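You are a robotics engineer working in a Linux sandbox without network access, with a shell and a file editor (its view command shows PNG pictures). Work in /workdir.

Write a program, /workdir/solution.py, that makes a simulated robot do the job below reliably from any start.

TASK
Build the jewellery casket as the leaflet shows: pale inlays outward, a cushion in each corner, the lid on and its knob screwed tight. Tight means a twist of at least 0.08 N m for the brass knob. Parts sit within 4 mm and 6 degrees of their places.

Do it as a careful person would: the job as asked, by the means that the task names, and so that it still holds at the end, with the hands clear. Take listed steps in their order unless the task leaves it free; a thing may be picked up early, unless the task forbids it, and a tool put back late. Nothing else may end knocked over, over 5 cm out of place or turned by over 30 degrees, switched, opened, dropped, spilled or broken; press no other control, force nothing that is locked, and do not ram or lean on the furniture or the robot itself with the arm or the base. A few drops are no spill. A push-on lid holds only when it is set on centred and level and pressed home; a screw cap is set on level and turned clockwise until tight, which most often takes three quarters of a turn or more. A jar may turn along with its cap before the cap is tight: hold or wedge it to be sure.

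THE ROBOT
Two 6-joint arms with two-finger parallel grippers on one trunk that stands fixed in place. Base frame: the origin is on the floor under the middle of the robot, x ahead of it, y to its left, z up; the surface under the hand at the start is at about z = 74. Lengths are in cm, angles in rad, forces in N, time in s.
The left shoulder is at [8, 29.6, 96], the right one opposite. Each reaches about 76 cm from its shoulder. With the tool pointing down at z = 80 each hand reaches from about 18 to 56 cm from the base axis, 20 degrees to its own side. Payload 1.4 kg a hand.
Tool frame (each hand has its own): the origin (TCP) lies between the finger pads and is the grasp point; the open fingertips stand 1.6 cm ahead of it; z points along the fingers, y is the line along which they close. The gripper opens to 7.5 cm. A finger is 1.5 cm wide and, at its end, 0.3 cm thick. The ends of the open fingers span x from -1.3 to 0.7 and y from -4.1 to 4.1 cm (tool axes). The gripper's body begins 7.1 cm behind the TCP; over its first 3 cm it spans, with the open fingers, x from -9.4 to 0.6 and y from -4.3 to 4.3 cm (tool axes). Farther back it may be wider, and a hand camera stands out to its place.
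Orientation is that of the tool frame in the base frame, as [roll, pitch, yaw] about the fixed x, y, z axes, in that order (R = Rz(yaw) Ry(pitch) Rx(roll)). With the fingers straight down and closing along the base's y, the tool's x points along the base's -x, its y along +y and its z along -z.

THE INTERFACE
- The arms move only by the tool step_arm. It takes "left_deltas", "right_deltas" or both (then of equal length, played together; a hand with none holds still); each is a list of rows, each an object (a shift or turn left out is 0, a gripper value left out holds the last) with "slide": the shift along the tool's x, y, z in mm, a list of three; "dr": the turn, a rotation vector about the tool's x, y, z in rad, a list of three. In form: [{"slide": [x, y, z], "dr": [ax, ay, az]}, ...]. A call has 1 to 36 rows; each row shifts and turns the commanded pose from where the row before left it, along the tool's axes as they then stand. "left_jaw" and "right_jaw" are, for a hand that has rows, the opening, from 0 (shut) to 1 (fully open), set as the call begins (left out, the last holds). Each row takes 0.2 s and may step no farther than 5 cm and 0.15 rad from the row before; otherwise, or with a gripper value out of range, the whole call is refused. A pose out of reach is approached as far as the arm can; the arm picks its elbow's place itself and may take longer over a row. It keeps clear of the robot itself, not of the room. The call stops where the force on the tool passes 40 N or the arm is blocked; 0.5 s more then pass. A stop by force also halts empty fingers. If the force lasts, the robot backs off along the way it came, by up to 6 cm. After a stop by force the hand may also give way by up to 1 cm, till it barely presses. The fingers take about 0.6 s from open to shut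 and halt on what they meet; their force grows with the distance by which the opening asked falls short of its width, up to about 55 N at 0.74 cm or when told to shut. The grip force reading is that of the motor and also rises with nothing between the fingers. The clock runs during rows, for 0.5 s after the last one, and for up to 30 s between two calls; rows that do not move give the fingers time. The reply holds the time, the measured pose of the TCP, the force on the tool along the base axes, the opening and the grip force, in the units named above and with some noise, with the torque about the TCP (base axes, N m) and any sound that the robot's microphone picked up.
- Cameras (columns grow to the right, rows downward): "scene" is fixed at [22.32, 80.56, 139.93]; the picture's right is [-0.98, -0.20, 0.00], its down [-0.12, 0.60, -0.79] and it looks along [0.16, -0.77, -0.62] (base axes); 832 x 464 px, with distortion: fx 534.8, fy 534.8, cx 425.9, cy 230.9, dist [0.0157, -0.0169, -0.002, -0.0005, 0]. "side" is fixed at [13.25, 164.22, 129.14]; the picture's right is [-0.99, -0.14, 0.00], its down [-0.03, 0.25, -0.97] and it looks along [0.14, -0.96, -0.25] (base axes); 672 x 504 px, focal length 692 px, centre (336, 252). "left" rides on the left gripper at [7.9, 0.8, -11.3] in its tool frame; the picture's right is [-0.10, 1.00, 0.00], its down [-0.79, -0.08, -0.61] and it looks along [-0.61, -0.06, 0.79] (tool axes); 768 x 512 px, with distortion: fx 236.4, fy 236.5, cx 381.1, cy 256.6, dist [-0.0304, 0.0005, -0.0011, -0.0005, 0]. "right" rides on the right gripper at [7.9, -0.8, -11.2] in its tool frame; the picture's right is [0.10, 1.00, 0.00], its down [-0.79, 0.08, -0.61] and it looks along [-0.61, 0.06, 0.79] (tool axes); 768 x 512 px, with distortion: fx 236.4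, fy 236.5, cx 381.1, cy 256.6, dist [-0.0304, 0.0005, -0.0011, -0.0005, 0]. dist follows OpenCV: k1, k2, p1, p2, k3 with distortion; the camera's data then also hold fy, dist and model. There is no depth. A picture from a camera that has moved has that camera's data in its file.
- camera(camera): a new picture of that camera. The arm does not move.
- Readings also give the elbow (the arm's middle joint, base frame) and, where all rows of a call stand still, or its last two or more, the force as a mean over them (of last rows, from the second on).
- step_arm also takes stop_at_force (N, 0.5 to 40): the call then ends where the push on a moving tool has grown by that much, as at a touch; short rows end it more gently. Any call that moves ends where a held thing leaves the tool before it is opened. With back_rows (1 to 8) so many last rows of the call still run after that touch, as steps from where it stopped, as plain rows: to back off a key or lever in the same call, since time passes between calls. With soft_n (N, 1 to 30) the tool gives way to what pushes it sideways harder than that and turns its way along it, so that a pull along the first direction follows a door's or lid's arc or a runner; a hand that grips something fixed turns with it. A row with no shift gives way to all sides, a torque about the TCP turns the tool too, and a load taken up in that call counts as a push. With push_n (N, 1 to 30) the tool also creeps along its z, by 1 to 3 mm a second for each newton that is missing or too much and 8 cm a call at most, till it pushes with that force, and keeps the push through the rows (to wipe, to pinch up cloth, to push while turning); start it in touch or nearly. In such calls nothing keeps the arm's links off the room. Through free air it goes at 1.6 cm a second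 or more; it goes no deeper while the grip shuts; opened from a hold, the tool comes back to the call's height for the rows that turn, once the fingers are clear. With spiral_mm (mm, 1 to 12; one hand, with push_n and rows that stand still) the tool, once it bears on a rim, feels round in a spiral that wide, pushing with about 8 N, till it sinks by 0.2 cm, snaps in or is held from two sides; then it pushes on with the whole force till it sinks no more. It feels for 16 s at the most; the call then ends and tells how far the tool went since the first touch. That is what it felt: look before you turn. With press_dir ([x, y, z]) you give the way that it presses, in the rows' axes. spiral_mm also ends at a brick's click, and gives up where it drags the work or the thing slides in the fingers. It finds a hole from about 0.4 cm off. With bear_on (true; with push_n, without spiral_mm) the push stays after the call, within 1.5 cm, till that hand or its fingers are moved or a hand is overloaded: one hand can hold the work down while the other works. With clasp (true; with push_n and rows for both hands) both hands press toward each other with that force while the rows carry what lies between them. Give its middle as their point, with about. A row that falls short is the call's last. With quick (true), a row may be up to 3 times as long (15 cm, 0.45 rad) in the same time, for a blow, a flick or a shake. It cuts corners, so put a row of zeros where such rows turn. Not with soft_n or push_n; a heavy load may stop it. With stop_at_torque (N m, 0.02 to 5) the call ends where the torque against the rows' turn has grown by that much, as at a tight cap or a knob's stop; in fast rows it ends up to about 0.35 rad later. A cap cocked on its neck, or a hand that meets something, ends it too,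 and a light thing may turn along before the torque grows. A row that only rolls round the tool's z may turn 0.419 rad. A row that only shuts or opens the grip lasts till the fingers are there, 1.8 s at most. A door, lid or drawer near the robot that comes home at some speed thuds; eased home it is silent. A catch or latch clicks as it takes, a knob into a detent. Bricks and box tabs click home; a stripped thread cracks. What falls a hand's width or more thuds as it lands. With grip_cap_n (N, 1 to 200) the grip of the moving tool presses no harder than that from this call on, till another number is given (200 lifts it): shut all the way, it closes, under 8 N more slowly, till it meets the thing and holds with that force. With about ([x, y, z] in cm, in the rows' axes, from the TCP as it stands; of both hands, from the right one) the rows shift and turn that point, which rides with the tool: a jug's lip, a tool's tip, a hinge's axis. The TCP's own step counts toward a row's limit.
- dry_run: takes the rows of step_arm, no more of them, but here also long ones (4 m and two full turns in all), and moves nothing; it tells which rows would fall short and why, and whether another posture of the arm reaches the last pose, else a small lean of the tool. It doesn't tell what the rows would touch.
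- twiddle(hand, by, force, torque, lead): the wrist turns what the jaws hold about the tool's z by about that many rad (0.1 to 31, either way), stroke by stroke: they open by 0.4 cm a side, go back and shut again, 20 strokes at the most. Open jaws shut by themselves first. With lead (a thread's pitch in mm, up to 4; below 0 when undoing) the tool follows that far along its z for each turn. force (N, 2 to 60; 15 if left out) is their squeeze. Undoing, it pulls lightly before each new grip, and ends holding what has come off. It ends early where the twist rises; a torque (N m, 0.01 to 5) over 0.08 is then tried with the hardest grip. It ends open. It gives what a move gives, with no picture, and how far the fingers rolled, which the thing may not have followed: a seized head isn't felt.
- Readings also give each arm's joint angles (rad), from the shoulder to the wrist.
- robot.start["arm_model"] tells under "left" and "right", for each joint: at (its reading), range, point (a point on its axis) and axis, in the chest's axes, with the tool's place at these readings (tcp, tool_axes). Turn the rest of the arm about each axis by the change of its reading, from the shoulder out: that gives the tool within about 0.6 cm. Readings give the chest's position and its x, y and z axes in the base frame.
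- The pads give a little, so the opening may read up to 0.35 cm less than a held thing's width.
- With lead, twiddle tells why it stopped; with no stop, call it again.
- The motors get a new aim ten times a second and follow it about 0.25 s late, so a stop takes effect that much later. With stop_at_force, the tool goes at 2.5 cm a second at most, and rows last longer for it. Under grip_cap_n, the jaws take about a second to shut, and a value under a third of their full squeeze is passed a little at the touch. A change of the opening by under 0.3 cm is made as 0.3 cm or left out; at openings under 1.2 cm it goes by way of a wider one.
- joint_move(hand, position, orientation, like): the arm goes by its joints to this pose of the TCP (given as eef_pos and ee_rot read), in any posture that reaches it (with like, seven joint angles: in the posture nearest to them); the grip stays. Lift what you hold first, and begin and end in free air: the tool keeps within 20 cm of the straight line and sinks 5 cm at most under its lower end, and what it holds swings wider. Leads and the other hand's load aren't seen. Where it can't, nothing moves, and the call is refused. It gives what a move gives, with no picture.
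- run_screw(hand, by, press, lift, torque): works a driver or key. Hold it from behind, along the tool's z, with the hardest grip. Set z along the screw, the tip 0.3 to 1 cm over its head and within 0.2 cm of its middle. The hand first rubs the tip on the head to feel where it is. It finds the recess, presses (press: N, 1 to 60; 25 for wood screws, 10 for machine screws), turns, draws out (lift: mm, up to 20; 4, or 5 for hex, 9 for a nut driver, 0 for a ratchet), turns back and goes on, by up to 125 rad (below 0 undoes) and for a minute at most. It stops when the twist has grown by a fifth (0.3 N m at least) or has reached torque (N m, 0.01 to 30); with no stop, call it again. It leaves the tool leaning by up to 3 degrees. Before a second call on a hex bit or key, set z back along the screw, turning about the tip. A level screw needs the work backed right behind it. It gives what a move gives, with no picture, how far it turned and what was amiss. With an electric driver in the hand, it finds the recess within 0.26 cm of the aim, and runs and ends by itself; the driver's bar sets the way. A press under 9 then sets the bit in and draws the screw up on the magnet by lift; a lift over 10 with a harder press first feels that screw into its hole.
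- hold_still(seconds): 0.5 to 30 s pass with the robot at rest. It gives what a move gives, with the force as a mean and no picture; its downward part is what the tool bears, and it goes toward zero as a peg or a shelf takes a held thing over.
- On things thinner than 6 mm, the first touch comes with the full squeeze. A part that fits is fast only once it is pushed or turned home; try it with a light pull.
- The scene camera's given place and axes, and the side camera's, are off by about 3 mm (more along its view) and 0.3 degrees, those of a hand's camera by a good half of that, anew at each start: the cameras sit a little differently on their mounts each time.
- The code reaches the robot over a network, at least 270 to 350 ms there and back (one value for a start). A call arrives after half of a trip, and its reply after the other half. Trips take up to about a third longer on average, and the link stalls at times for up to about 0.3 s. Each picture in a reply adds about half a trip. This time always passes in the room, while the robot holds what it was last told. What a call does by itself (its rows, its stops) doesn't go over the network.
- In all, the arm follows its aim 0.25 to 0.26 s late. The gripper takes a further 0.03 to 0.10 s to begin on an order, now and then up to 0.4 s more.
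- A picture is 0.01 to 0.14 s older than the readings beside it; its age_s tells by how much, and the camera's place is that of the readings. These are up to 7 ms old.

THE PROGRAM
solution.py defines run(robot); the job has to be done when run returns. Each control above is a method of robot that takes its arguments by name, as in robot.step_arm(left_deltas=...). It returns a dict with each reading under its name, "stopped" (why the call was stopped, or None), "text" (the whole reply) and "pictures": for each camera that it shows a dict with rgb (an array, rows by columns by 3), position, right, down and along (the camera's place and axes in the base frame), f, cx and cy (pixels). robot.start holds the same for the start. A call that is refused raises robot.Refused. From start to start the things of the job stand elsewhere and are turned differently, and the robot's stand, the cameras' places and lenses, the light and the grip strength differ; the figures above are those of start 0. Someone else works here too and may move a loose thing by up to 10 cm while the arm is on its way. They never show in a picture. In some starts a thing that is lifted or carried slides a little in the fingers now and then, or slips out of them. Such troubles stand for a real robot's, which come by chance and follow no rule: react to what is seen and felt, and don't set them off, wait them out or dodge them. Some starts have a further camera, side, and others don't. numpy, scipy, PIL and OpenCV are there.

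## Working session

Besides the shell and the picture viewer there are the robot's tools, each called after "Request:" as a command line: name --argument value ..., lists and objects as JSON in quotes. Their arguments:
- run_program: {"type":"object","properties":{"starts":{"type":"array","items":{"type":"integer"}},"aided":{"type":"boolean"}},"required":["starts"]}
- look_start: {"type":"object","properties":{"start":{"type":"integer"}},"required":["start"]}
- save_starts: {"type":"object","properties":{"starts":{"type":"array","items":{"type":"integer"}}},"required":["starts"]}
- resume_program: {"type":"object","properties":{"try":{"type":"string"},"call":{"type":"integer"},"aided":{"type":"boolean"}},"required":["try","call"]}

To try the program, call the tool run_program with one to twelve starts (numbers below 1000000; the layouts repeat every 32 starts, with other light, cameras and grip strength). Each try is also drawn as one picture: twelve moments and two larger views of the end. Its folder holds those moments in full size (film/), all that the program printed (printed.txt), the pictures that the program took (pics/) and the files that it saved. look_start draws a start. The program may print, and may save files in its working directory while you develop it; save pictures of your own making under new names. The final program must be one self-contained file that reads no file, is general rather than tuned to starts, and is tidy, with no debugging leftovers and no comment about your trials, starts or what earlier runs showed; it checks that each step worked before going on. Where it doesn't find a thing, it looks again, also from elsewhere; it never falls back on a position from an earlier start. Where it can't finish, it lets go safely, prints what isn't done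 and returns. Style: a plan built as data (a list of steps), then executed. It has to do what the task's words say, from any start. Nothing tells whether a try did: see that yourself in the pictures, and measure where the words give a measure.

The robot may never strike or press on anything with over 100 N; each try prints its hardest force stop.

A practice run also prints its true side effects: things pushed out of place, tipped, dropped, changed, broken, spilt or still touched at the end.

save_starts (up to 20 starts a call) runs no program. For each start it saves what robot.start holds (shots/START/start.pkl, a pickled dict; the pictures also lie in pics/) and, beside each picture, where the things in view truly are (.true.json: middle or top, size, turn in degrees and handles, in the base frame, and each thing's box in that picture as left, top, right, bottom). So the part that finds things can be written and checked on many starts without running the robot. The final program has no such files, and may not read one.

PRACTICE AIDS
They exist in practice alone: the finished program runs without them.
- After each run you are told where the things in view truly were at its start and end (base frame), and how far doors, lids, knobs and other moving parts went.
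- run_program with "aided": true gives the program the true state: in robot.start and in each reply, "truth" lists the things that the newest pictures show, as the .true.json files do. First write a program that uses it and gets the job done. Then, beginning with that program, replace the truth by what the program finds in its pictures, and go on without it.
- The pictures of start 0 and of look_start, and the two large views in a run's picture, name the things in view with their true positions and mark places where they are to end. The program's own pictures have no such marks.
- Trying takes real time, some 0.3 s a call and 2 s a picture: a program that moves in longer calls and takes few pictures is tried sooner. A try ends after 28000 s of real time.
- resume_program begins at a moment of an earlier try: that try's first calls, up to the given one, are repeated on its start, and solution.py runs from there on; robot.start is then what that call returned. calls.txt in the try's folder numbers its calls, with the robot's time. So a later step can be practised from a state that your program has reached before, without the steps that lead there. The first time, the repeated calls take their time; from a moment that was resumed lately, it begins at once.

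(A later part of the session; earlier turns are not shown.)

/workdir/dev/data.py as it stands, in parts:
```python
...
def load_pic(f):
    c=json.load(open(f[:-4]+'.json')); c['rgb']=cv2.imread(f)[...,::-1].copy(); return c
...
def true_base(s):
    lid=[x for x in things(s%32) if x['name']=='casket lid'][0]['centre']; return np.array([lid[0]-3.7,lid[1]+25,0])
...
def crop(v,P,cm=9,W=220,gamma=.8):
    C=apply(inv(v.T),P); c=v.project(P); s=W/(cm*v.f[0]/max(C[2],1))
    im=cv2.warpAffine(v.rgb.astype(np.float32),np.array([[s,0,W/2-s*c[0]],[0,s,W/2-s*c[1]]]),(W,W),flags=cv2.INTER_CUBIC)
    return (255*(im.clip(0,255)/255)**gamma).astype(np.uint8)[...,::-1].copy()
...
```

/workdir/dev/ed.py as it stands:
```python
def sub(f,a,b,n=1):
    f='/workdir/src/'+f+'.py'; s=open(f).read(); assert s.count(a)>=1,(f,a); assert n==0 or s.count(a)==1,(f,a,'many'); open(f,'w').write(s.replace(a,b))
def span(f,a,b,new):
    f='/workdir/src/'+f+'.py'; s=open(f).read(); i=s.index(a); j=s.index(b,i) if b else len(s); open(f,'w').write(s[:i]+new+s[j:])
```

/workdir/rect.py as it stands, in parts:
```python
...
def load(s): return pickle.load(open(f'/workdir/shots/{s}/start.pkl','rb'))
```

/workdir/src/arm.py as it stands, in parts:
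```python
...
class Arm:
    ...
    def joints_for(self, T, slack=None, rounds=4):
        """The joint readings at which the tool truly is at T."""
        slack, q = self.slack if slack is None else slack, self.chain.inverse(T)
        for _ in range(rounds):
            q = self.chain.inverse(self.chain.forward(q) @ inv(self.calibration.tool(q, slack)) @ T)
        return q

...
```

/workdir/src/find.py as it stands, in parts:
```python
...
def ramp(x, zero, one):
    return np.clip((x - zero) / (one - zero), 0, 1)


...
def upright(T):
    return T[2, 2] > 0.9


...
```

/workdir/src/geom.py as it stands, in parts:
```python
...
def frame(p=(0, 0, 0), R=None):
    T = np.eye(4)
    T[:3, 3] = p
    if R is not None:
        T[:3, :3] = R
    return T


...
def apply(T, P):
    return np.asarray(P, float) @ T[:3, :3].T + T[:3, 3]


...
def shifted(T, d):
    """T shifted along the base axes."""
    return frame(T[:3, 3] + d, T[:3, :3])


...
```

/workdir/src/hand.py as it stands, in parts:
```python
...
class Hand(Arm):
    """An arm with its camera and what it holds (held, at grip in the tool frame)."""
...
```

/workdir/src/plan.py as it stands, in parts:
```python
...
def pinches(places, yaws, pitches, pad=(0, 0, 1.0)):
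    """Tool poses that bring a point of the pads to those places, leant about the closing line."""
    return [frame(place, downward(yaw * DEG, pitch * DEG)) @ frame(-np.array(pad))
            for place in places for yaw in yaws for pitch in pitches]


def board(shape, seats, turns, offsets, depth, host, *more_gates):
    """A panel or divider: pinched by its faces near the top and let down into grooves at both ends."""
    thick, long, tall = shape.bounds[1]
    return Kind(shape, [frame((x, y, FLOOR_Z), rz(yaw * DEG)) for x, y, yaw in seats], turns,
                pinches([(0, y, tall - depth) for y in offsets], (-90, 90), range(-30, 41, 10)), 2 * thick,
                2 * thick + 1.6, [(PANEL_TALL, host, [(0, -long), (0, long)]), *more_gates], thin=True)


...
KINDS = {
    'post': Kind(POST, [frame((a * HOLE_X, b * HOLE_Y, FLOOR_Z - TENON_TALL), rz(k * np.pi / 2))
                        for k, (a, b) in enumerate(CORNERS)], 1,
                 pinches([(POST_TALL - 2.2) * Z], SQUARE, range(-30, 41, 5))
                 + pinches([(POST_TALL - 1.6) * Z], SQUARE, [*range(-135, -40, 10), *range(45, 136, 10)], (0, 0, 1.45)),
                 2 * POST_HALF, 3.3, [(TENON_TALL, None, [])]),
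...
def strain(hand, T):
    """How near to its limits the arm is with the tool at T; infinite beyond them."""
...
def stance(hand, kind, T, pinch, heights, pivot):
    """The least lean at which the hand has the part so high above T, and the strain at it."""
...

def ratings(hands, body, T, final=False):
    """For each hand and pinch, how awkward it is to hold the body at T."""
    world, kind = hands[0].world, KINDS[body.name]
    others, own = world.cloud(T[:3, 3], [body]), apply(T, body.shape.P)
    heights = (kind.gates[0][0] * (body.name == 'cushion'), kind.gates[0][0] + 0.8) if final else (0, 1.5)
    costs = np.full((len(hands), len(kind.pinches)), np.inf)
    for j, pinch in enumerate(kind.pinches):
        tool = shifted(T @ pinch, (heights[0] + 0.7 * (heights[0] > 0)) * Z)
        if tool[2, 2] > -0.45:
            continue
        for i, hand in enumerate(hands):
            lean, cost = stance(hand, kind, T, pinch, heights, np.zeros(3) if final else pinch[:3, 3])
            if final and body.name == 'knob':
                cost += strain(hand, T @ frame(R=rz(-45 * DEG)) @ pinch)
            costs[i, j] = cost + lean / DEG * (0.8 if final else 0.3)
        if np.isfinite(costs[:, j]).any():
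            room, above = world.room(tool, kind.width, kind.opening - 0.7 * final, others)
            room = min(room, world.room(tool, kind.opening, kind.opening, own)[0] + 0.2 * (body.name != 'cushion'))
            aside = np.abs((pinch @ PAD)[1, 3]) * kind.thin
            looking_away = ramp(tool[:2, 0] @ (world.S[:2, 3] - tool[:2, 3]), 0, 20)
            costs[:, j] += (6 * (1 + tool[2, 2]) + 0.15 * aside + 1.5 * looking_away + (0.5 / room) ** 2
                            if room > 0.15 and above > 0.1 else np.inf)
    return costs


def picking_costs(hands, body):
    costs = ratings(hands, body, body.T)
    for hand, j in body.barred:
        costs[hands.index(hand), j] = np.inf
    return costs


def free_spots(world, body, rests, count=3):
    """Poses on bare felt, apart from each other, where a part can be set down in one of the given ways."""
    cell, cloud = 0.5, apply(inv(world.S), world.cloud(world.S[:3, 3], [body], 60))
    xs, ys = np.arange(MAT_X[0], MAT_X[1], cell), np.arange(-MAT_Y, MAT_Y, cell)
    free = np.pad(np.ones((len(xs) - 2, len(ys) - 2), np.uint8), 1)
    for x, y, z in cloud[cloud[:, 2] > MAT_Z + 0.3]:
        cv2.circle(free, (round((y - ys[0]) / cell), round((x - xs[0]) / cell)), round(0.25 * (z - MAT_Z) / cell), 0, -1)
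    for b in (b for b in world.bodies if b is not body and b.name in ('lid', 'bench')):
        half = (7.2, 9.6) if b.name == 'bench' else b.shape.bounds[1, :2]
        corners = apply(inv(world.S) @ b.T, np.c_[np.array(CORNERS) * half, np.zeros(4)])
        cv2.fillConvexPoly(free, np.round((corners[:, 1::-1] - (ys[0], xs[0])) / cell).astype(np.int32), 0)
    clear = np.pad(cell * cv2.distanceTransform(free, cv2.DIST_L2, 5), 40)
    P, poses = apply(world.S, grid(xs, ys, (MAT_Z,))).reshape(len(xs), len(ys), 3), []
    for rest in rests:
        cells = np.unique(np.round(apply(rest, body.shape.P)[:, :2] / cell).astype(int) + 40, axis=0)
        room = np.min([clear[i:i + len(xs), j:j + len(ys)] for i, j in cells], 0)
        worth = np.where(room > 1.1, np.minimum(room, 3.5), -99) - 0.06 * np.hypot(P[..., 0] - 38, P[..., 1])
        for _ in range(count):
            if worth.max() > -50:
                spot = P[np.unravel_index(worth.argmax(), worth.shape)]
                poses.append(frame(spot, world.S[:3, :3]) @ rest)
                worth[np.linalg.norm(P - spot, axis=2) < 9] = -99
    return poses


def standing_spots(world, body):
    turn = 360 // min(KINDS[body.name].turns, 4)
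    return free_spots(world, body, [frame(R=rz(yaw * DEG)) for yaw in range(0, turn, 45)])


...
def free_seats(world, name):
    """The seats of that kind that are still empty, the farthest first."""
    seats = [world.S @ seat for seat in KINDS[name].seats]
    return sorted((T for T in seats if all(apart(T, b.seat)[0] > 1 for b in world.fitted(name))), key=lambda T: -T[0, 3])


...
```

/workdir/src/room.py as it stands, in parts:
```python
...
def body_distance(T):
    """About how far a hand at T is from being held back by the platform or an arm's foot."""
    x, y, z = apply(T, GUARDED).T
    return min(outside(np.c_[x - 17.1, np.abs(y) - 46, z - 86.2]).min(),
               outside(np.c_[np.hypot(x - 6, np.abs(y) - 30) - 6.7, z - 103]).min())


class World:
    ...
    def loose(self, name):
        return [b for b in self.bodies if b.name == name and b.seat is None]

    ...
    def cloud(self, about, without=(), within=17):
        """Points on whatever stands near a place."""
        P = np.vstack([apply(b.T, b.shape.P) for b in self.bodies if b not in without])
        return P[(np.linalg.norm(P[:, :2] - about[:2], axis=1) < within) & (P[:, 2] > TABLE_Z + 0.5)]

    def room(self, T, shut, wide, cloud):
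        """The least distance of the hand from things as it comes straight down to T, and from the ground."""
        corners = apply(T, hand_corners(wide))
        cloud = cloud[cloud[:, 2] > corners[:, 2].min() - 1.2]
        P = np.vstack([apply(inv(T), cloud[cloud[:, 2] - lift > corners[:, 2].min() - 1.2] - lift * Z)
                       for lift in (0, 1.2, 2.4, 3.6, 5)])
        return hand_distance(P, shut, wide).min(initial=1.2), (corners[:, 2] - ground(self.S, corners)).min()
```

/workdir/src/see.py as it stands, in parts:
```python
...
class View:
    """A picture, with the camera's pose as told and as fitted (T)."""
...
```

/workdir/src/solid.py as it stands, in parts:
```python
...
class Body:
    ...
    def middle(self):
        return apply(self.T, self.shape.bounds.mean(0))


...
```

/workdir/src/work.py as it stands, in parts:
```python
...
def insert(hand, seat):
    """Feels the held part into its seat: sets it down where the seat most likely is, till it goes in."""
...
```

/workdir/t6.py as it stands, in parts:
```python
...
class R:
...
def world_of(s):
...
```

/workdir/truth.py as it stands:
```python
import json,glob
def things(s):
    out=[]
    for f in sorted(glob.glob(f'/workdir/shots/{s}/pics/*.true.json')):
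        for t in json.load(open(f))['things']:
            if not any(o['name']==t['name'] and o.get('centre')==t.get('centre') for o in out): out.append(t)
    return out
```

```bash
cd /workdir; cat dev/data.py; cat dev/ed.py; grep -l "slipped from" runs/*/notes.txt; python - <<'E'
import json,glob
for s in (6,7,9,20,21,27,24):
    seen={}
    for f in glob.glob(f'shots/{s}/pics/*.true.json'):
        d=json.load(open(f))
        for t in (d if isinstance(d,list) else d.get('things',d)):
            seen[t['name']]=t
    print(s)
    for n,t in seen.items():
        if 'post' in n or 'leaf' in n or 'base' in n: print('  ',{k:v for k,v in t.items() if k not in('box',)})
E
```

```text
from dbg import *
from hand import *
import glob,os,sys,json
sys.path.insert(0,'/workdir')
from truth import things
STATE['quiet']=True
def load_pic(f):
    c=json.load(open(f[:-4]+'.json')); c['rgb']=cv2.imread(f)[...,::-1].copy(); return c
def load_run(d,calls=None):
    L=pickle.load(open(f'/workdir/runs/{d}/log.pkl','rb')); views=[]
    files=[f for f in sorted(glob.glob(f'/workdir/runs/{d}/pics/*.png'),key=lambda f:int(os.path.basename(f).split('_')[0]))]
    first=os.path.basename(files[0]).split('_')[0]; files=[f for f in files if os.path.basename(f).split('_')[0]!=first]
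    for c,a,k in L['notes']:
        if ('pic' in k or 'shot' in k) and (calls is None or calls(c)):
            v=View(k['pic'] if 'pic' in k else load_pic(files[k['shot']-1])); v.T=k['T']; m=k['mask'] if 'pic' in k else np.frombuffer(zlib.decompress(k['mask']),np.uint8)
            v.mask=np.unpackbits(m)[:v.h*v.w].reshape(v.h,v.w)>0; v.call=c; v.what=a; v.k=k; views.append(v)
    L['views']=views; return L
def true_base(s):
    lid=[x for x in things(s%32) if x['name']=='casket lid'][0]['centre']; return np.array([lid[0]-3.7,lid[1]+25,0])
def bgr(v): return (255*(v.rgb/255)**.7).astype(np.uint8)[...,::-1].copy()
def bench_of(L): return find_bench(View(L['start']['pictures']['scene']))
def true_loose(s,S):
    """True things expressed in the frame in which the run saw the bench (upright ones only are exact)."""
    M=S@frame(-true_base(s)); out=[]
    for t in things(s%32):
        if t['name']=='corner post': out.append(('post',M@frame(t['centre'],rz(t['yaw']*DEG)),t))
        if 'cushion' in t['name']: out.append(('cushion',M@frame(t['centre'],rz(t['yaw']*DEG)),t))
    return out
RUNS=[d for d in sorted(os.listdir('/workdir/runs')) if d[:3] in('009','010')]
def crop(v,P,cm=9,W=220,gamma=.8):
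    C=apply(inv(v.T),P); c=v.project(P); s=W/(cm*v.f[0]/max(C[2],1))
    im=cv2.warpAffine(v.rgb.astype(np.float32),np.array([[s,0,W/2-s*c[0]],[0,s,W/2-s*c[1]]]),(W,W),flags=cv2.INTER_CUBIC)
    return (255*(im.clip(0,255)/255)**gamma).astype(np.uint8)[...,::-1].copy()
def load_ck(f):
    import kit, job
    class U(pickle.Unpickler):
        def persistent_load(s,n): return None if n in('robot','view') else getattr(kit,n)
    return U(open(f,'rb')).load()
def sub(f,a,b,n=1):
    f='/workdir/src/'+f+'.py'; s=open(f).read(); assert s.count(a)>=1,(f,a); assert n==0 or s.count(a)==1,(f,a,'many'); open(f,'w').write(s.replace(a,b))
def span(f,a,b,new):
    f='/workdir/src/'+f+'.py'; s=open(f).read(); i=s.index(a); j=s.index(b,i) if b else len(s); open(f,'w').write(s[:i]+new+s[j:])
runs/027_start26/notes.txt
6
   {'name': 'corner post', 'centre': [35.9, -12.9, 78.2], 'size': [1.8, 1.8, 6.2], 'yaw': 80.0, 'tilt': 0, 'foot_top_z': [75.1, 81.3]}
7
   {'name': 'corner post', 'centre': [52.2, -2.9, 78.2], 'size': [1.8, 1.8, 6.2], 'yaw': 36.0, 'tilt': 0, 'foot_top_z': [75.1, 81.3]}
9
   {'name': 'corner post', 'centre': [39.4, -24.3, 78.2], 'size': [1.8, 1.8, 6.2], 'yaw': 31.0, 'tilt': 0, 'foot_top_z': [75.1, 81.3]}
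20
   {'name': 'corner post', 'centre': [45.4, 4.1, 78.2], 'size': [1.8, 1.8, 6.2], 'yaw': -66.0, 'tilt': 0, 'foot_top_z': [75.1, 81.3]}
21
   {'name': 'corner post', 'centre': [28.4, -12.7, 77.1], 'size': [1.8, 1.8, 6.2], 'yaw': 123.0, 'tilt': 0, 'foot_top_z': [74.0, 80.3]}
27
   {'name': 'corner post', 'centre': [47.6, -28.7, 74.9], 'size': [1.8, 1.8, 6.2], 'yaw': -86.0, 'tilt': 90, 'foot_top_z': [74.0, 75.8]}
24
   {'name': 'corner post', 'centre': [28.8, 24.4, 78.2], 'size': [1.8, 1.8, 6.2], 'yaw': -178.0, 'tilt': 0, 'foot_top_z': [75.1, 81.3]}
```

```bash
cd /workdir; cat truth.py; cd dev; python - <<'E'
from data import *
for s in (6,7,9,20,21,27,24):
    b=true_base(s); print(s,b)
    for t in things(s):
        if 'post' in t['name'] or 'cush' in t['name']: print('  ',t['name'],np.array(t['centre'])-b*(1,1,0),t['yaw'],t['tilt'],t['foot_top_z'])
E
grep -h "slipped from" ../runs/027_start26/notes.txt
```

```text
import json,glob
def things(s):
    out=[]
    for f in sorted(glob.glob(f'/workdir/shots/{s}/pics/*.true.json')):
        for t in json.load(open(f))['things']:
            if not any(o['name']==t['name'] and o.get('centre')==t.get('centre') for o in out): out.append(t)
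    return out
6 [45.  0.  0.]
   corner post [12.1 16.4 77.1] -2.0 0 [74.0, 80.3]
   corner post [14.6 -8.9 75.3] 171.0 84 [74.1, 76.5]
   corner post [  6.  -13.7  78.2] 0.0 0 [75.1, 81.3]
   corner post [ -9.1 -12.9  78.2] 80.0 0 [75.1, 81.3]
   red velvet cushion [-21.4  -9.4  76.2] -170.0 27 [73.8, 78.6]
   red velvet cushion [-14.3 -33.6  76.5] 143.0 0 [75.1, 77.9]
   red velvet cushion [-22.7   0.8  75.9] -25.0 16 [73.8, 78.1]
   red velvet cushion [-22.7 -18.   75.9] -127.0 15 [73.8, 78.1]
7 [45. 10.  0.]
   corner post [-10.8  -7.4  76. ] -112.0 90 [75.1, 76.9]
   corner post [-22.5 -13.4  77.1] 103.0 0 [74.0, 80.3]
   corner post [-18.5   0.6  78.2] 89.0 0 [75.1, 81.3]
   corner post [  7.2 -12.9  78.2] 36.0 0 [75.1, 81.3]
   red velvet cushion [-12.8 -22.   76.5] -7.0 0 [75.1, 77.9]
   red velvet cushion [-16.4 -38.9  76. ] 36.0 17 [73.8, 78.2]
   red velvet cushion [-20.1 -19.6  76.5] -178.0 0 [75.1, 77.9]
   red velvet cushion [ -8.7 -29.2  76.5] -4.0 0 [75.1, 77.9]
9 [45. -5.  0.]
   corner post [14.3 14.4 76.1] -179.0 56 [73.5, 78.6]
   corner post [10.4  6.2 78.2] -24.0 0 [75.1, 81.3]
   corner post [-17.8  32.7  78.2] -162.0 0 [75.1, 81.4]
   corner post [ -5.6 -19.3  78.2] 31.0 0 [75.1, 81.3]
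   red velvet cushion [-22.5  -8.2  76. ] 9.0 17 [73.9, 78.0]
   red velvet cushion [-17.9 -16.7  76.5] -178.0 0 [75.1, 77.9]
   red velvet cushion [-17.4 -25.4  76.5] -23.0 0 [75.1, 77.9]
   red velvet cushion [-13.8 -36.5  76.5] -113.0 0 [75.1, 77.9]
20 [ 55. -10.   0.]
   corner post [15.9 28.6 74.9] -21.0 90 [74.0, 75.8]
   corner post [-21.5  -6.9  77.1] 123.0 0 [74.0, 80.3]
   corner post [-11.2   9.5  78.2] -165.0 0 [75.1, 81.3]
   corner post [-9.6 14.1 78.2] -66.0 0 [75.1, 81.3]
   red velvet cushion [-14.5 -13.4  76.5] 143.0 0 [75.1, 77.9]
   red velvet cushion [-12.9 -36.1  76.5] -128.0 0 [75.1, 77.9]
   red velvet cushion [-21.3   2.3  76.3] -80.0 29 [73.8, 78.7]
   red velvet cushion [-13.1 -20.6  76.5] -85.0 0 [75.1, 77.9]
21 [50.  0.  0.]
   corner post [14.9 12.1 74.9] -104.0 90 [74.0, 75.8]
   corner post [-23.5 -17.6  77.1] -105.0 0 [74.0, 80.3]
   corner post [-13.4  -9.6  78.2] 21.0 0 [75.1, 81.3]
   corner post [-21.6 -12.7  77.1] 123.0 0 [74.0, 80.3]
   red velvet cushion [-11.8   5.2  76.5] -179.0 0 [75.1, 77.9]
   red velvet cushion [ -9.8 -28.6  76.5] 2.0 0 [75.1, 77.9]
   red velvet cushion [-21.9   9.   76.1] -31.0 20 [73.7, 78.4]
   red velvet cushion [-17.1 -37.9  76.2] -86.0 28 [73.9, 78.5]
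27 [45. 10.  0.]
   corner post [11.3  5.  78.2] 17.0 0 [75.1, 81.4]
   corner post [ 8.4 13.5 78.2] 150.0 0 [75.1, 81.3]
   corner post [-21.2  -2.   77.1] 18.0 0 [74.0, 80.3]
   corner post [  2.6 -38.7  74.9] -86.0 90 [74.0, 75.8]
   red velvet cushion [ -7.5 -17.4  76.5] -117.0 0 [75.1, 77.9]
   red velvet cushion [-14.3 -35.7  76.5] 112.0 0 [75.1, 77.9]
   red velvet cushion [ -8.3 -27.9  76.5] 139.0 0 [75.1, 77.9]
   red velvet cushion [-18.9 -12.   76.5] 18.0 0 [75.1, 77.9]
24 [40. 10.  0.]
   corner post [-15.3 -10.4  78.2] -163.0 0 [75.1, 81.3]
   corner post [-22.  -10.1  77.1] -57.0 0 [74.0, 80.3]
   corner post [-14.1 -22.9  78.2] 175.0 0 [75.1, 81.3]
   corner post [-11.2  14.4  78.2] -178.0 0 [75.1, 81.3]
   red velvet cushion [-19.  -36.3  76.5] 148.0 0 [75.1, 77.9]
   red velvet cushion [-11.1 -39.4  75.4] -115.0 0 [74.0, 76.8]
   red velvet cushion [-20.4  -5.   76.5] 91.0 0 [75.1, 77.9]
   red velvet cushion [-21.5 -16.3  76.2] -155.0 25 [73.7, 78.7]
[1218] TROUBLE the knob has slipped from the fingers
```

```bash
cd /workdir/dev; python - <<'E'
from data import *
ims=[]
for s,p in ((6,(15,-9)),(9,(14,14)),(20,(16,29)),(21,(15,12)),(7,(-11,-7)),(27,(3,-39))):
    b=true_base(s); P=np.array([b[0]+p[0],b[1]+p[1],75.])
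    v=View(load_pic(f'/workdir/shots/{s}/pics/'+[f for f in sorted(os.listdir(f'/workdir/shots/{s}/pics')) if f.endswith('scene.png')][0])); v.T=v.told
    ims.append(crop(v,P,cm=34,W=420))
cv2.imwrite('/workdir/v/a.png',np.vstack([np.hstack(ims[:3]),np.hstack(ims[3:])]))
E
```

```text
(no output)
```

View /workdir/v/a.png

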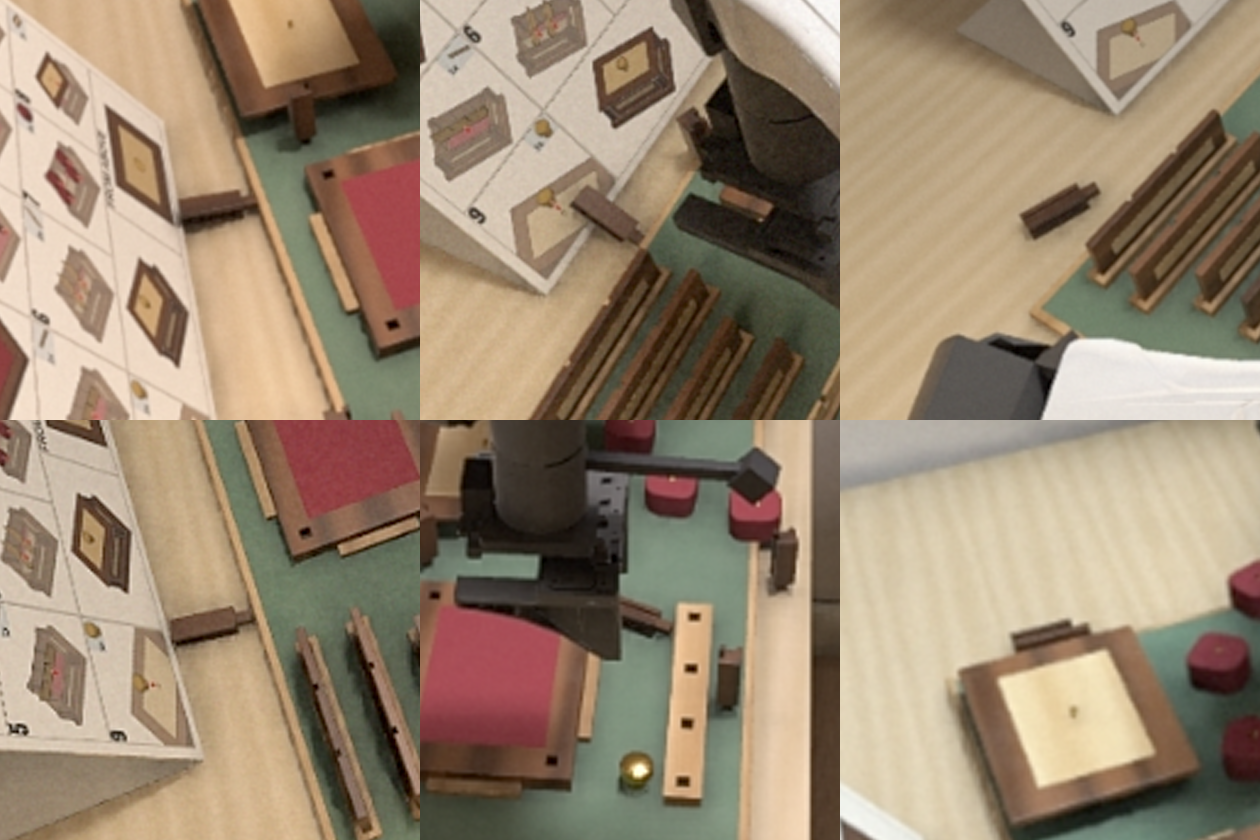

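```bash
cd /workdir; cat > /tmp/p1.py <<'E'
import sys; sys.path.insert(0,'/workdir')
from t6 import *
for s in map(int,sys.argv[1:]):
    W=world_of(s); r=R(s); H=[Hand(r,x,W) for x in('left','right')]
    b=[b for b in W.loose('post') if not upright(b.T)][0]
    print(s,b.middle(),b.T[:3,2])
    k=KINDS['post']; others=W.cloud(b.T[:3,3],[b]); own=apply(b.T,POST.P)
    for j,p in enumerate(k.pinches):
        tool=b.T@p
        if tool[2,2]>-.45: continue
        st=[stance(h,k,b.T,p,(0,1.5),p[:3,3])[1] for h in H]
        if np.isfinite(st).any(): print('  ',j,tool[:3,2],tool[:3,0],np.array(st),np.array(W.room(tool,k.width,k.opening,others)),W.room(tool,k.opening,k.opening,own)[0].round(2))
E
OMP_NUM_THREADS=1 python /tmp/p1.py 6 9 20 21
```

```text
6 [59.6 -8.9 75.3] [0.995 0.    0.105]
   77 [ 0.515  0.    -0.857] [-0.857  0.    -0.515] [  inf 0.306] [0.546 0.97 ] 0.76
   78 [ 0.656  0.    -0.755] [-0.755  0.    -0.656] [  inf 0.128] [0.058 0.095] 0.76
   79 [ 0.777  0.    -0.629] [-0.629  0.    -0.777] [  inf 0.103] [-0.916 -2.45 ] 0.76
9 [59.3  9.4 76.1] [0.829 0.    0.559]
   74 [ 0.485  0.    -0.875] [-0.875  0.    -0.485] [0.354   inf] [1.2   2.482] 0.76
   75 [ 0.629  0.    -0.777] [-0.777  0.    -0.629] [0.13  inf] [0.402 2.396] 0.76
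   76 [ 0.755  0.    -0.656] [-0.656  0.    -0.755] [0.099   inf] [0.037 1.152] 0.76
   77 [ 0.857  0.    -0.515] [-0.515  0.    -0.857] [0.102 0.554] [ 0.007 -1.371] 0.76
20 [70.9 18.6 74.9] [1. 0. 0.]
21 [64.9 12.1 74.9] [1. 0. 0.]
   79 [ 0.707  0.    -0.707] [-0.707  0.    -0.707] [0.175   inf] [-0.294 -1.482] 0.76
```

```bash
cd /workdir; OMP_NUM_THREADS=1 python t6.py 6 9 & OMP_NUM_THREADS=1 python t6.py 7 27; wait
```

```text
6 [45.  0.] | L20>20 R15>15 R0>0 FAIL | L30>30 L10>10 | L30>30 L10>10 | L10>10 | L10>10 L10>10 | L8>20 R12>20 L8>10 R0>0 | R15>15 | L20>20 17
7 [45. 10.] | L25>25 R15>15* L25>25 L45>45 R5>5 | L10>10 L0>0 | L10>10 L0>0 | L0>0 | L10>10 L10>10 | L10>10 R12>20 L0>0 R10>10 | R25>25 | L20>20 24
27 [45. 10.] | L5>5 L25>25 R35>55 L10>10 | L10>10 L0>0 | L10>10 L0>0 | L0>0 | L10>10 L10>10 | L10>10 R20>20 L0>0 R10>10 | R25>25 | L20>20 16
9 [45. -5.] | L25>25 L0>0 R0>0 FAIL | L30~2>30~4 L10>10 | L40>40 L10>10 | L20>20 | L20>20 L10>10 | R20>20 R0>0 R10>10 R7>10 | R10>10 | R20>20 35
```

```bash
cd /workdir; cat > /tmp/p2.py <<'E'
import sys; sys.path.insert(0,'/workdir')
from t6 import *
np.set_printoptions(precision=1)
for s in map(int,sys.argv[1:]):
    W=world_of(s); r=R(s); H=[Hand(r,x,W) for x in('left','right')]
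    b=[b for b in W.loose('post') if not upright(b.T)][0]
    W.bodies=[x for x in W.bodies if x.name!='post' or x is b]
    k=KINDS['post']
    def fin(c): return [(('L','R')[i],int(j),round(float(c[i,j]),1)) for i,j in zip(*np.where(np.isfinite(c)))]
    print('pick',fin(picking_costs(H,b)))
    for T in free_seats(W,'post'): print('seat',T[:2,3],[x for x in fin(ratings(H,b,T,True)) if x[1]>=60])
    for T in standing_spots(W,b)[:6]: print('stand',T[:2,3],[x for x in fin(ratings(H,b,T)) if x[1]>=60])
    for T in free_spots(W, b, [frame(POST_HALF * Z, rz(yaw * DEG) @ ry(np.pi / 2) @ rz(roll * DEG)) @ frame(-3.5 * Z) for yaw in range(0, 360, 45) for roll in (0,)], 1):
        print('lie',T[:3,3],T[:3,2],fin(ratings(H,b,T)))
E
OMP_NUM_THREADS=1 python /tmp/p2.py 6
```

```text
pick [('R', 77, 2.4)]
seat [50.6  8. ] [('L', 70, 2.4), ('L', 71, 3.4), ('L', 130, 7.1), ('R', 70, 2.4), ('R', 71, 3.4), ('R', 90, 2.7), ('R', 91, 3.5)]
seat [50.6 -8. ] [('L', 70, 2.7), ('L', 71, 3.5), ('L', 90, 2.4), ('L', 91, 3.2), ('R', 69, 4.3), ('R', 90, 2.4), ('R', 91, 3.1), ('R', 110, 2.2)]
seat [39.4  8. ] [('L', 110, 6.6), ('L', 130, 2.1), ('L', 131, 2.9), ('R', 70, 2.5), ('R', 71, 3.5), ('R', 130, 2.2), ('R', 131, 3.0)]
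seat [39.4 -8. ] [('L', 90, 2.5), ('L', 91, 3.5), ('L', 110, 2.2), ('R', 89, 4.4), ('R', 110, 2.1), ('R', 130, 2.2), ('R', 131, 11.2)]
stand [ 34.5 -13.5] [('L', 70, 5.8), ('L', 71, 13.5), ('L', 130, 2.8), ('L', 131, 4.0), ('R', 70, 5.8), ('R', 71, 13.5), ('R', 90, 2.2), ('R', 91, 3.0), ('R', 128, 3.7), ('R', 129, 3.0)]
stand [ 37.  -22.5] [('L', 130, 3.3), ('L', 131, 4.5), ('R', 70, 2.1), ('R', 88, 6.6), ('R', 89, 2.4), ('R', 90, 2.3), ('R', 91, 3.6)]
stand [41.5 14.5] [('L', 70, 2.1), ('L', 71, 2.9), ('R', 70, 2.2), ('R', 71, 3.0), ('R', 90, 2.9), ('R', 91, 4.2)]
stand [ 34.5 -13. ] [('L', 69, 3.1), ('L', 110, 3.6), ('L', 111, 4.5), ('L', 130, 2.1), ('L', 131, 3.2), ('R', 70, 2.1), ('R', 71, 3.8), ('R', 129, 7.1), ('R', 130, 2.4), ('R', 131, 3.7)]
stand [ 36.5 -22. ] [('L', 130, 2.6), ('L', 131, 6.5), ('R', 70, 2.1), ('R', 89, 3.4), ('R', 130, 2.6), ('R', 131, 6.5)]
stand [40. 14.] [('L', 70, 2.5), ('L', 71, 3.6), ('L', 109, 2.2), ('L', 130, 2.1), ('R', 70, 2.4), ('R', 71, 3.4)]
lie [ 31.5 -14.5  76. ] [1. 0. 0.] [('L', 77, 1.2), ('L', 78, 1.6), ('R', 73, 0.7), ('R', 74, 0.4), ('R', 75, 0.4), ('R', 76, 0.5), ('R', 77, 0.9), ('R', 78, 1.5)]
lie [ 30.5 -16.5  76. ] [0.7 0.7 0. ] [('L', 72, 1.3), ('L', 73, 1.0), ('L', 74, 0.9), ('L', 75, 1.3), ('L', 76, 3.7), ('L', 105, 3.9), ('L', 106, 2.4), ('L', 107, 2.4), ('L', 108, 2.8), ('R', 72, 1.4), ('R', 73, 0.7), ('R', 74, 0.4), ('R', 75, 0.4), ('R', 76, 0.5), ('R', 77, 0.9), ('R', 78, 1.4), ('R', 79, 9.9)]
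lie [ 34.5 -19.   76. ] [0. 1. 0.] [('L', 106, 2.0), ('L', 107, 1.9), ('L', 108, 2.3), ('L', 109, 2.8), ('R', 72, 1.2), ('R', 73, 0.6), ('R', 74, 0.4), ('R', 75, 0.4), ('R', 76, 0.6), ('R', 77, 0.9), ('R', 78, 1.5), ('R', 79, 3.2), ('R', 101, 2.5), ('R', 102, 2.2), ('R', 103, 2.1), ('R', 104, 2.6)]
lie [ 37.5 -17.   76. ] [-0.7  0.7  0. ] [('L', 106, 0.9), ('L', 107, 1.1), ('L', 108, 1.5), ('L', 109, 3.1), ('R', 73, 0.7), ('R', 74, 0.5), ('R', 75, 0.7), ('R', 76, 1.2), ('R', 77, 4.6), ('R', 103, 0.8), ('R', 104, 0.6), ('R', 105, 0.5), ('R', 106, 0.7), ('R', 107, 1.1), ('R', 108, 1.6), ('R', 109, 3.3)]
lie [ 37.5 -14.   76. ] [-1.  0.  0.] [('L', 73, 5.2), ('L', 106, 0.9), ('L', 107, 1.5), ('L', 108, 7.6), ('L', 109, 18.1), ('R', 103, 0.6), ('R', 104, 0.4), ('R', 105, 0.4), ('R', 106, 0.5), ('R', 107, 1.3), ('R', 108, 7.5), ('R', 109, 18.0)]
lie [ 35. -12.  76.] [-0.7 -0.7  0. ] [('L', 76, 3.1), ('L', 77, 2.7), ('L', 78, 3.0), ('L', 102, 1.3), ('L', 103, 1.0), ('L', 104, 1.1), ('L', 105, 2.0), ('R', 102, 1.1), ('R', 103, 0.6), ('R', 104, 0.4), ('R', 105, 0.4), ('R', 106, 0.5), ('R', 107, 0.9), ('R', 108, 1.4), ('R', 109, 2.1)]
lie [ 34.5 -12.   76. ] [-0. -1.  0.] [('L', 77, 2.1), ('L', 78, 2.5), ('L', 79, 9.9), ('R', 71, 2.6), ('R', 72, 2.2), ('R', 73, 2.0), ('R', 74, 2.1), ('R', 75, 3.2), ('R', 102, 1.0), ('R', 103, 0.6), ('R', 104, 0.4), ('R', 105, 0.4), ('R', 106, 0.6), ('R', 107, 0.9), ('R', 108, 1.5), ('R', 109, 2.2)]
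lie [ 33.  -12.5  76. ] [ 0.7 -0.7  0. ] [('L', 77, 1.3), ('L', 78, 3.0), ('R', 73, 2.0), ('R', 74, 0.8), ('R', 75, 0.8), ('R', 76, 0.9), ('R', 77, 1.3), ('R', 78, 3.1), ('R', 102, 6.7), ('R', 103, 0.7), ('R', 104, 0.6), ('R', 105, 1.0), ('R', 106, 2.6)]
```

```bash
cd /workdir; cat > /tmp/p3.py <<'E'
import sys; sys.path.insert(0,'/workdir')
from t6 import *
np.set_printoptions(precision=2)
s=24
W=world_of(s); r=R(s); H=[Hand(r,x,W) for x in('left','right')]
print(H[0].chain.limits.T)
b=W.loose('cross divider')[1]; k=KINDS[b.name]; print(b.T[:3,3])
W.bodies=[x for x in W.bodies if x.name in('table','bench','platform','leaflet') or x is b]
for j,p in enumerate(k.pinches):
    T=b.T@p; h=H[0]
    q=h.joints_for(T,np.zeros(6),2); q2=h.joints_for(shifted(T,1.5*Z),np.zeros(6),2)
    if abs(T[2,2])>.9: print(j,T[:3,3],T[:3,0],q,round(body_distance(T),2),round(strain(h,T),1),round(strain(h,shifted(T,1.5*Z)),1),np.array(W.room(T,k.width,k.opening,W.cloud(b.T[:3,3],[b]))))
E
OMP_NUM_THREADS=1 python /tmp/p3.py; grep -n "FINGER" -A4 src/see.py | head -30; grep -n "class Body" -A14 src/solid.py
```

```text
[[-3.02 -1.54 -0.21 -1.3  -1.54 -2.06]
 [ 2.58  2.06  2.81  1.78  1.54  2.06]]
[22.6 34.5 75.1]
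1 [22.6  31.56 78.64] [-0.    0.94  0.34] [-0.46  0.2   2.42  0.68  0.31  1.08] 0.3 2.5 2.5 [0.66 1.87]
2 [22.6  31.73 78.68] [-0.    0.98  0.17] [-0.32  0.06  2.48  0.66  0.17  1.25] 0.3 2.5 2.5 [0.66 1.92]
3 [22.6 31.9 78.7] [-0.  1.  0.] [-0.15 -0.04  2.5   0.68  0.    1.42] 0.3 2.5 2.5 [0.66 2.  ]
4 [22.6  32.07 78.68] [-0.    0.98 -0.17] [ 0.04 -0.07  2.5   0.72 -0.17  1.61] 0.3 2.5 2.5 [0.66 1.89]
5 [22.6  32.24 78.64] [-0.    0.94 -0.34] [ 0.22 -0.02  2.46  0.78 -0.34  1.81] 0.3 2.7 2.7 [0.66 1.8 ]
9 [22.6  32.24 78.64] [-0.   -0.94  0.34] [ 0.63  0.26  2.33  0.76 -0.28 -0.91] 0.3 2.5 2.5 [0.66 1.87]
10 [22.6  32.07 78.68] [-0.   -0.98  0.17] [ 0.51  0.12  2.41  0.7  -0.15 -1.05] 0.3 2.5 2.5 [0.66 1.92]
11 [22.6 31.9 78.7] [-0. -1.  0.] [ 0.36 -0.    2.47  0.68  0.   -1.21] 0.3 2.5 2.5 [0.66 2.  ]
12 [22.6  31.73 78.68] [-0.   -0.98 -0.17] [ 0.19 -0.07  2.5   0.68  0.17 -1.38] 0.3 2.5 2.5 [0.66 1.89]
13 [22.6  31.56 78.64] [-0.   -0.94 -0.34] [-0.   -0.07  2.5   0.71  0.35 -1.57] 0.3 2.5 2.5 [0.66 1.8 ]
17 [22.6  32.66 78.64] [-0.    0.94  0.34] [-0.41  0.18  2.45  0.66  0.32  1.14] 0.3 2.5 2.5 [0.66 1.87]
18 [22.6  32.83 78.68] [-0.    0.98  0.17] [-0.26  0.04  2.49  0.65  0.17  1.31] 0.3 2.5 2.5 [0.66 1.92]
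19 [22.6 33.  78.7] [-0.  1.  0.] [-0.08 -0.04  2.51  0.68  0.    1.49] 0.3 2.5 2.5 [0.66 2.  ]
20 [22.6  33.17 78.68] [-0.    0.98 -0.17] [ 0.1  -0.06  2.49  0.73 -0.17  1.68] 0.3 2.6 2.6 [0.66 1.89]
21 [22.6  33.34 78.64] [-0.    0.94 -0.34] [ 0.29 -0.01  2.45  0.8  -0.33  1.87] 0.3 2.9 2.9 [0.66 1.8 ]
25 [22.6  33.34 78.64] [-0.   -0.94  0.34] [ 0.67  0.28  2.3   0.78 -0.27 -0.87] 0.3 2.5 2.5 [0.66 1.87]
26 [22.6  33.17 78.68] [-0.   -0.98  0.17] [ 0.56  0.14  2.38  0.72 -0.15 -1.  ] 0.3 2.5 2.5 [0.66 1.92]
27 [22.6 33.  78.7] [-0. -1.  0.] [ 0.42  0.01  2.45  0.68  0.   -1.15] 0.3 2.5 2.5 [0.66 2.  ]
28 [22.6  32.83 78.68] [-0.   -0.98 -0.17] [ 0.25 -0.06  2.49  0.67  0.17 -1.32] 0.3 2.5 2.5 [0.66 1.89]
29 [22.6  32.66 78.64] [-0.   -0.94 -0.34] [ 0.07 -0.07  2.51  0.68  0.35 -1.5 ] 0.3 2.5 2.5 [0.66 1.8 ]
33 [22.6  35.66 78.64] [-0.    0.94  0.34] [-0.25  0.13  2.5   0.6   0.34  1.31] 0.3 2.5 2.5 [0.66 1.87]
34 [22.6  35.83 78.68] [-0.    0.98  0.17] [-0.08  0.01  2.52  0.62  0.17  1.49] 0.3 2.5 2.5 [0.66 1.92]
35 [22.6 36.  78.7] [-0.  1.  0.] [ 0.1  -0.04  2.51  0.68  0.    1.67] 0.3 2.5 2.5 [0.66 2.  ]
36 [22.6  36.17 78.68] [-0.    0.98 -0.17] [ 0.28 -0.03  2.46  0.75 -0.17  1.85] 0.3 2.8 2.8 [0.66 1.89]
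37 [22.6  36.34 78.64] [-0.    0.94 -0.34] [ 0.44  0.05  2.39  0.85 -0.31  2.04] 0.3 inf inf [0.66 1.8 ]
41 [22.6  36.34 78.64] [-0.   -0.94  0.34] [ 0.77  0.34  2.21  0.84 -0.25 -0.77] 0.3 2.5 2.5 [0.66 1.87]
42 [22.6  36.17 78.68] [-0.   -0.98  0.17] [ 0.68  0.19  2.31  0.75 -0.14 -0.88] 0.3 2.5 2.5 [0.66 1.92]
43 [22.6 36.  78.7] [-0. -1.  0.] [ 0.56  0.07  2.4   0.68  0.   -1.01] 0.3 2.5 2.5 [0.66 2.  ]
44 [22.6  35.83 78.68] [-0.   -0.98 -0.17] [ 0.41 -0.03  2.46  0.64  0.16 -1.15] 0.3 2.5 2.5 [0.66 1.89]
45 [22.6  35.66 78.64] [-0.   -0.94 -0.34] [ 0.24 -0.07  2.51  0.62  0.34 -1.31] 0.3 2.5 2.5 [0.66 1.8 ]
49 [22.6  36.76 78.64] [-0.    0.94  0.34] [-0.18  0.12  2.52  0.57  0.34  1.38] 0.3 2.5 2.5 [0.66 1.87]
50 [22.6  36.93 78.68] [-0.    0.98  0.17] [-0.02  0.01  2.52  0.61  0.17  1.55] 0.3 2.5 2.5 [0.66 1.92]
51 [22.6 37.1 78.7] [-0.  1.  0.] [ 0.16 -0.04  2.5   0.68  0.    1.73] 0.3 2.6 2.6 [0.66 2.  ]
52 [22.6  37.27 78.68] [-0.    0.98 -0.17] [ 0.34 -0.01  2.45  0.76 -0.16  1.91] 0.3 3.1 3.1 [0.66 1.89]
53 [22.6  37.44 78.64] [-0.    0.94 -0.34] [ 0.5   0.07  2.37  0.87 -0.31  2.09] 0.3 inf inf [0.66 1.8 ]
57 [22.6  37.44 78.64] [-0.   -0.94  0.34] [ 0.8   0.37  2.17  0.86 -0.24 -0.74] 0.3 2.5 2.5 [0.66 1.87]
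58 [22.6  37.27 78.68] [-0.   -0.98  0.17] [ 0.72  0.22  2.28  0.76 -0.13 -0.85] 0.3 2.5 2.5 [0.66 1.92]
59 [22.6 37.1 78.7] [-0. -1.  0.] [ 0.61  0.09  2.37  0.68  0.   -0.97] 0.3 2.5 2.5 [0.66 2.  ]
60 [22.6  36.93 78.68] [-0.   -0.98 -0.17] [ 0.47 -0.01  2.45  0.63  0.16 -1.1 ] 0.3 2.5 2.5 [0.66 1.89]
61 [22.6  36.76 78.64] [-0.   -0.94 -0.34] [ 0.3  -0.07  2.5   0.6   0.33 -1.25] 0.3 2.5 2.5 [0.66 1.8 ]
8:FINGER = np.array([(1.6, -0.5, 0.7, 0.0, 0.3), (0.0, -2.0, 0.8, 0.07, 0.87), (-2.0, -4.0, 0.85, 0.16, 1.66),
9-                   (-4.3, -8.5, 1.0, 0.26, 2.76), (-6.9, -9.2, 0.7, 0.3, 2.8)])
10-
11-
12-class View:
--
82:        rings = [grid(s[1:3], side * (gap / 2 + s[3:]), s[:1]) for s in FINGER]
83-        solids += [np.vstack(pair) for pair in zip(rings, rings[1:])]
84-    return solids
85-
86-
90:class Body:
91-    """A named shape at a pose T in the base frame; a firm one may serve as a landmark."""
92-
93-    def __init__(self, name, shape, T, firm=False):
94-        self.name, self.shape, self.T, self.firm = name, shape, T, firm
95-        self.seat, self.barred, self.merit, self.margin = None, [], 0, 0
96-
97-    def middle(self):
98-        return apply(self.T, self.shape.bounds.mean(0))
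99-
100-
101-def cast(bodies, origin, rays):
102-    """For each ray: length to the first hit, its material, the body's number and the normal."""
103-    n = len(rays)
104-    length, mat, who, normal = np.full(n, 1e4), np.full(n, UNKNOWN), np.full(n, -1), np.zeros((n, 3))
```

```bash
cd /workdir/dev; cp -r ../src ../v/src_bak_1130; python - <<'E'
from ed import *
sub('solid',"self.seat, self.barred, self.merit, self.margin = None, [], 0, 0","self.seat, self.barred, self.skew, self.merit, self.margin = None, [], 0, 0, 0")
sub('plan',"""                 + pinches([(POST_TALL - 1.6) * Z], SQUARE, [*range(-135, -40, 10), *range(45, 136, 10)], (0, 0, 1.45)),""",
"""                 + pinches([(POST_TALL - 1.6) * Z], SQUARE, both_ways(45, 50, *range(55, 136, 10)), (0, 0, 1.45))
                 + pinches([2.5 * Z], SQUARE, both_ways(*range(100, 131, 5)), (0, 0, 1.45)),""")
sub('plan',"""def board(shape""","""def both_ways(*angles):
    return [sense * angle for sense in (-1, 1) for angle in angles]


def board(shape""")
span('plan',"def ratings(","def free_spots(",'''def skewed(T, pinch, angle):
    """The pose into which closing fingers turn a part at T if they come turned by that angle about the vertical."""
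    pad = (T @ pinch @ PAD)[:3, 3]
    return frame(pad, rz(angle)) @ frame(-pad) @ T


def ratings(hands, body, T, final=False, skew=0):
    """For each hand and pinch, how awkward it is to hold the body at T."""
    world, kind = hands[0].world, KINDS[body.name]
    others, own, wide = world.cloud(T[:3, 3], [body]), apply(T, body.shape.P), kind.opening + 2 * abs(skew)
    heights = (kind.gates[0][0] * (body.name == 'cushion'), kind.gates[0][0] + 0.8) if final else (0, 1.5)
    costs = np.full((len(hands), len(kind.pinches)), np.inf)
    for j, pinch in enumerate(kind.pinches):
        if (T @ pinch)[2, 2] > -0.45:
            continue
        pose = skewed(T, pinch, skew)
        tool = shifted(pose @ pinch, (heights[0] + 0.7 * (heights[0] > 0)) * Z)
        for i, hand in enumerate(hands):
            lean, cost = stance(hand, kind, pose, pinch, heights, np.zeros(3) if final else pinch[:3, 3])
            if final and body.name == 'knob':
                cost += strain(hand, T @ frame(R=rz(-45 * DEG)) @ pinch)
            costs[i, j] = cost + lean / DEG * (0.8 if final else 0.3)
        if np.isfinite(costs[:, j]).any():
            room, above = world.room(tool, kind.width, wide - 0.7 * final, others)
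            room = min(room, world.room(tool, wide, wide, own)[0] + 0.2 * (body.name != 'cushion'))
            aside = np.abs((pinch @ PAD)[1, 3]) * kind.thin
            looking_away = ramp(tool[:2, 0] @ (world.S[:2, 3] - tool[:2, 3]), 0, 20)
            costs[:, j] += (6 * (1 + tool[2, 2]) + 0.15 * aside + 1.5 * looking_away + (0.5 / room) ** 2
                            if room > 0.15 and above > 0.1 else np.inf)
    return costs


def picking_costs(hands, body):
    """The ratings for taking a part as it lies; a strewn one is taken askew if it cannot be taken squarely."""
    for body.skew in np.array([0, *both_ways(12), *both_ways(24), *both_ways(36)] if body.name in STREWN else [0]) * DEG:
        costs = ratings(hands, body, body.T, skew=body.skew)
        for hand, j, skew in body.barred:
            costs[hands.index(hand), j] += np.inf if skew == body.skew else 0
        if costs.min() < 12:
            break
    else:
        body.skew, costs = 0, ratings(hands, body, body.T)
    return costs


''')
E
grep -n "barred" ../src/*.py
```

```text
../src/job.py:75:            move.body.barred.append((move.hand, move.grasp))
../src/plan.py:155:        for hand, j, skew in body.barred:
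../src/room.py:61:            body.T, body.barred = S @ inv(self.S) @ body.T, []
../src/solid.py:95:        self.seat, self.barred, self.skew, self.merit, self.margin = None, [], 0, 0, 0
```

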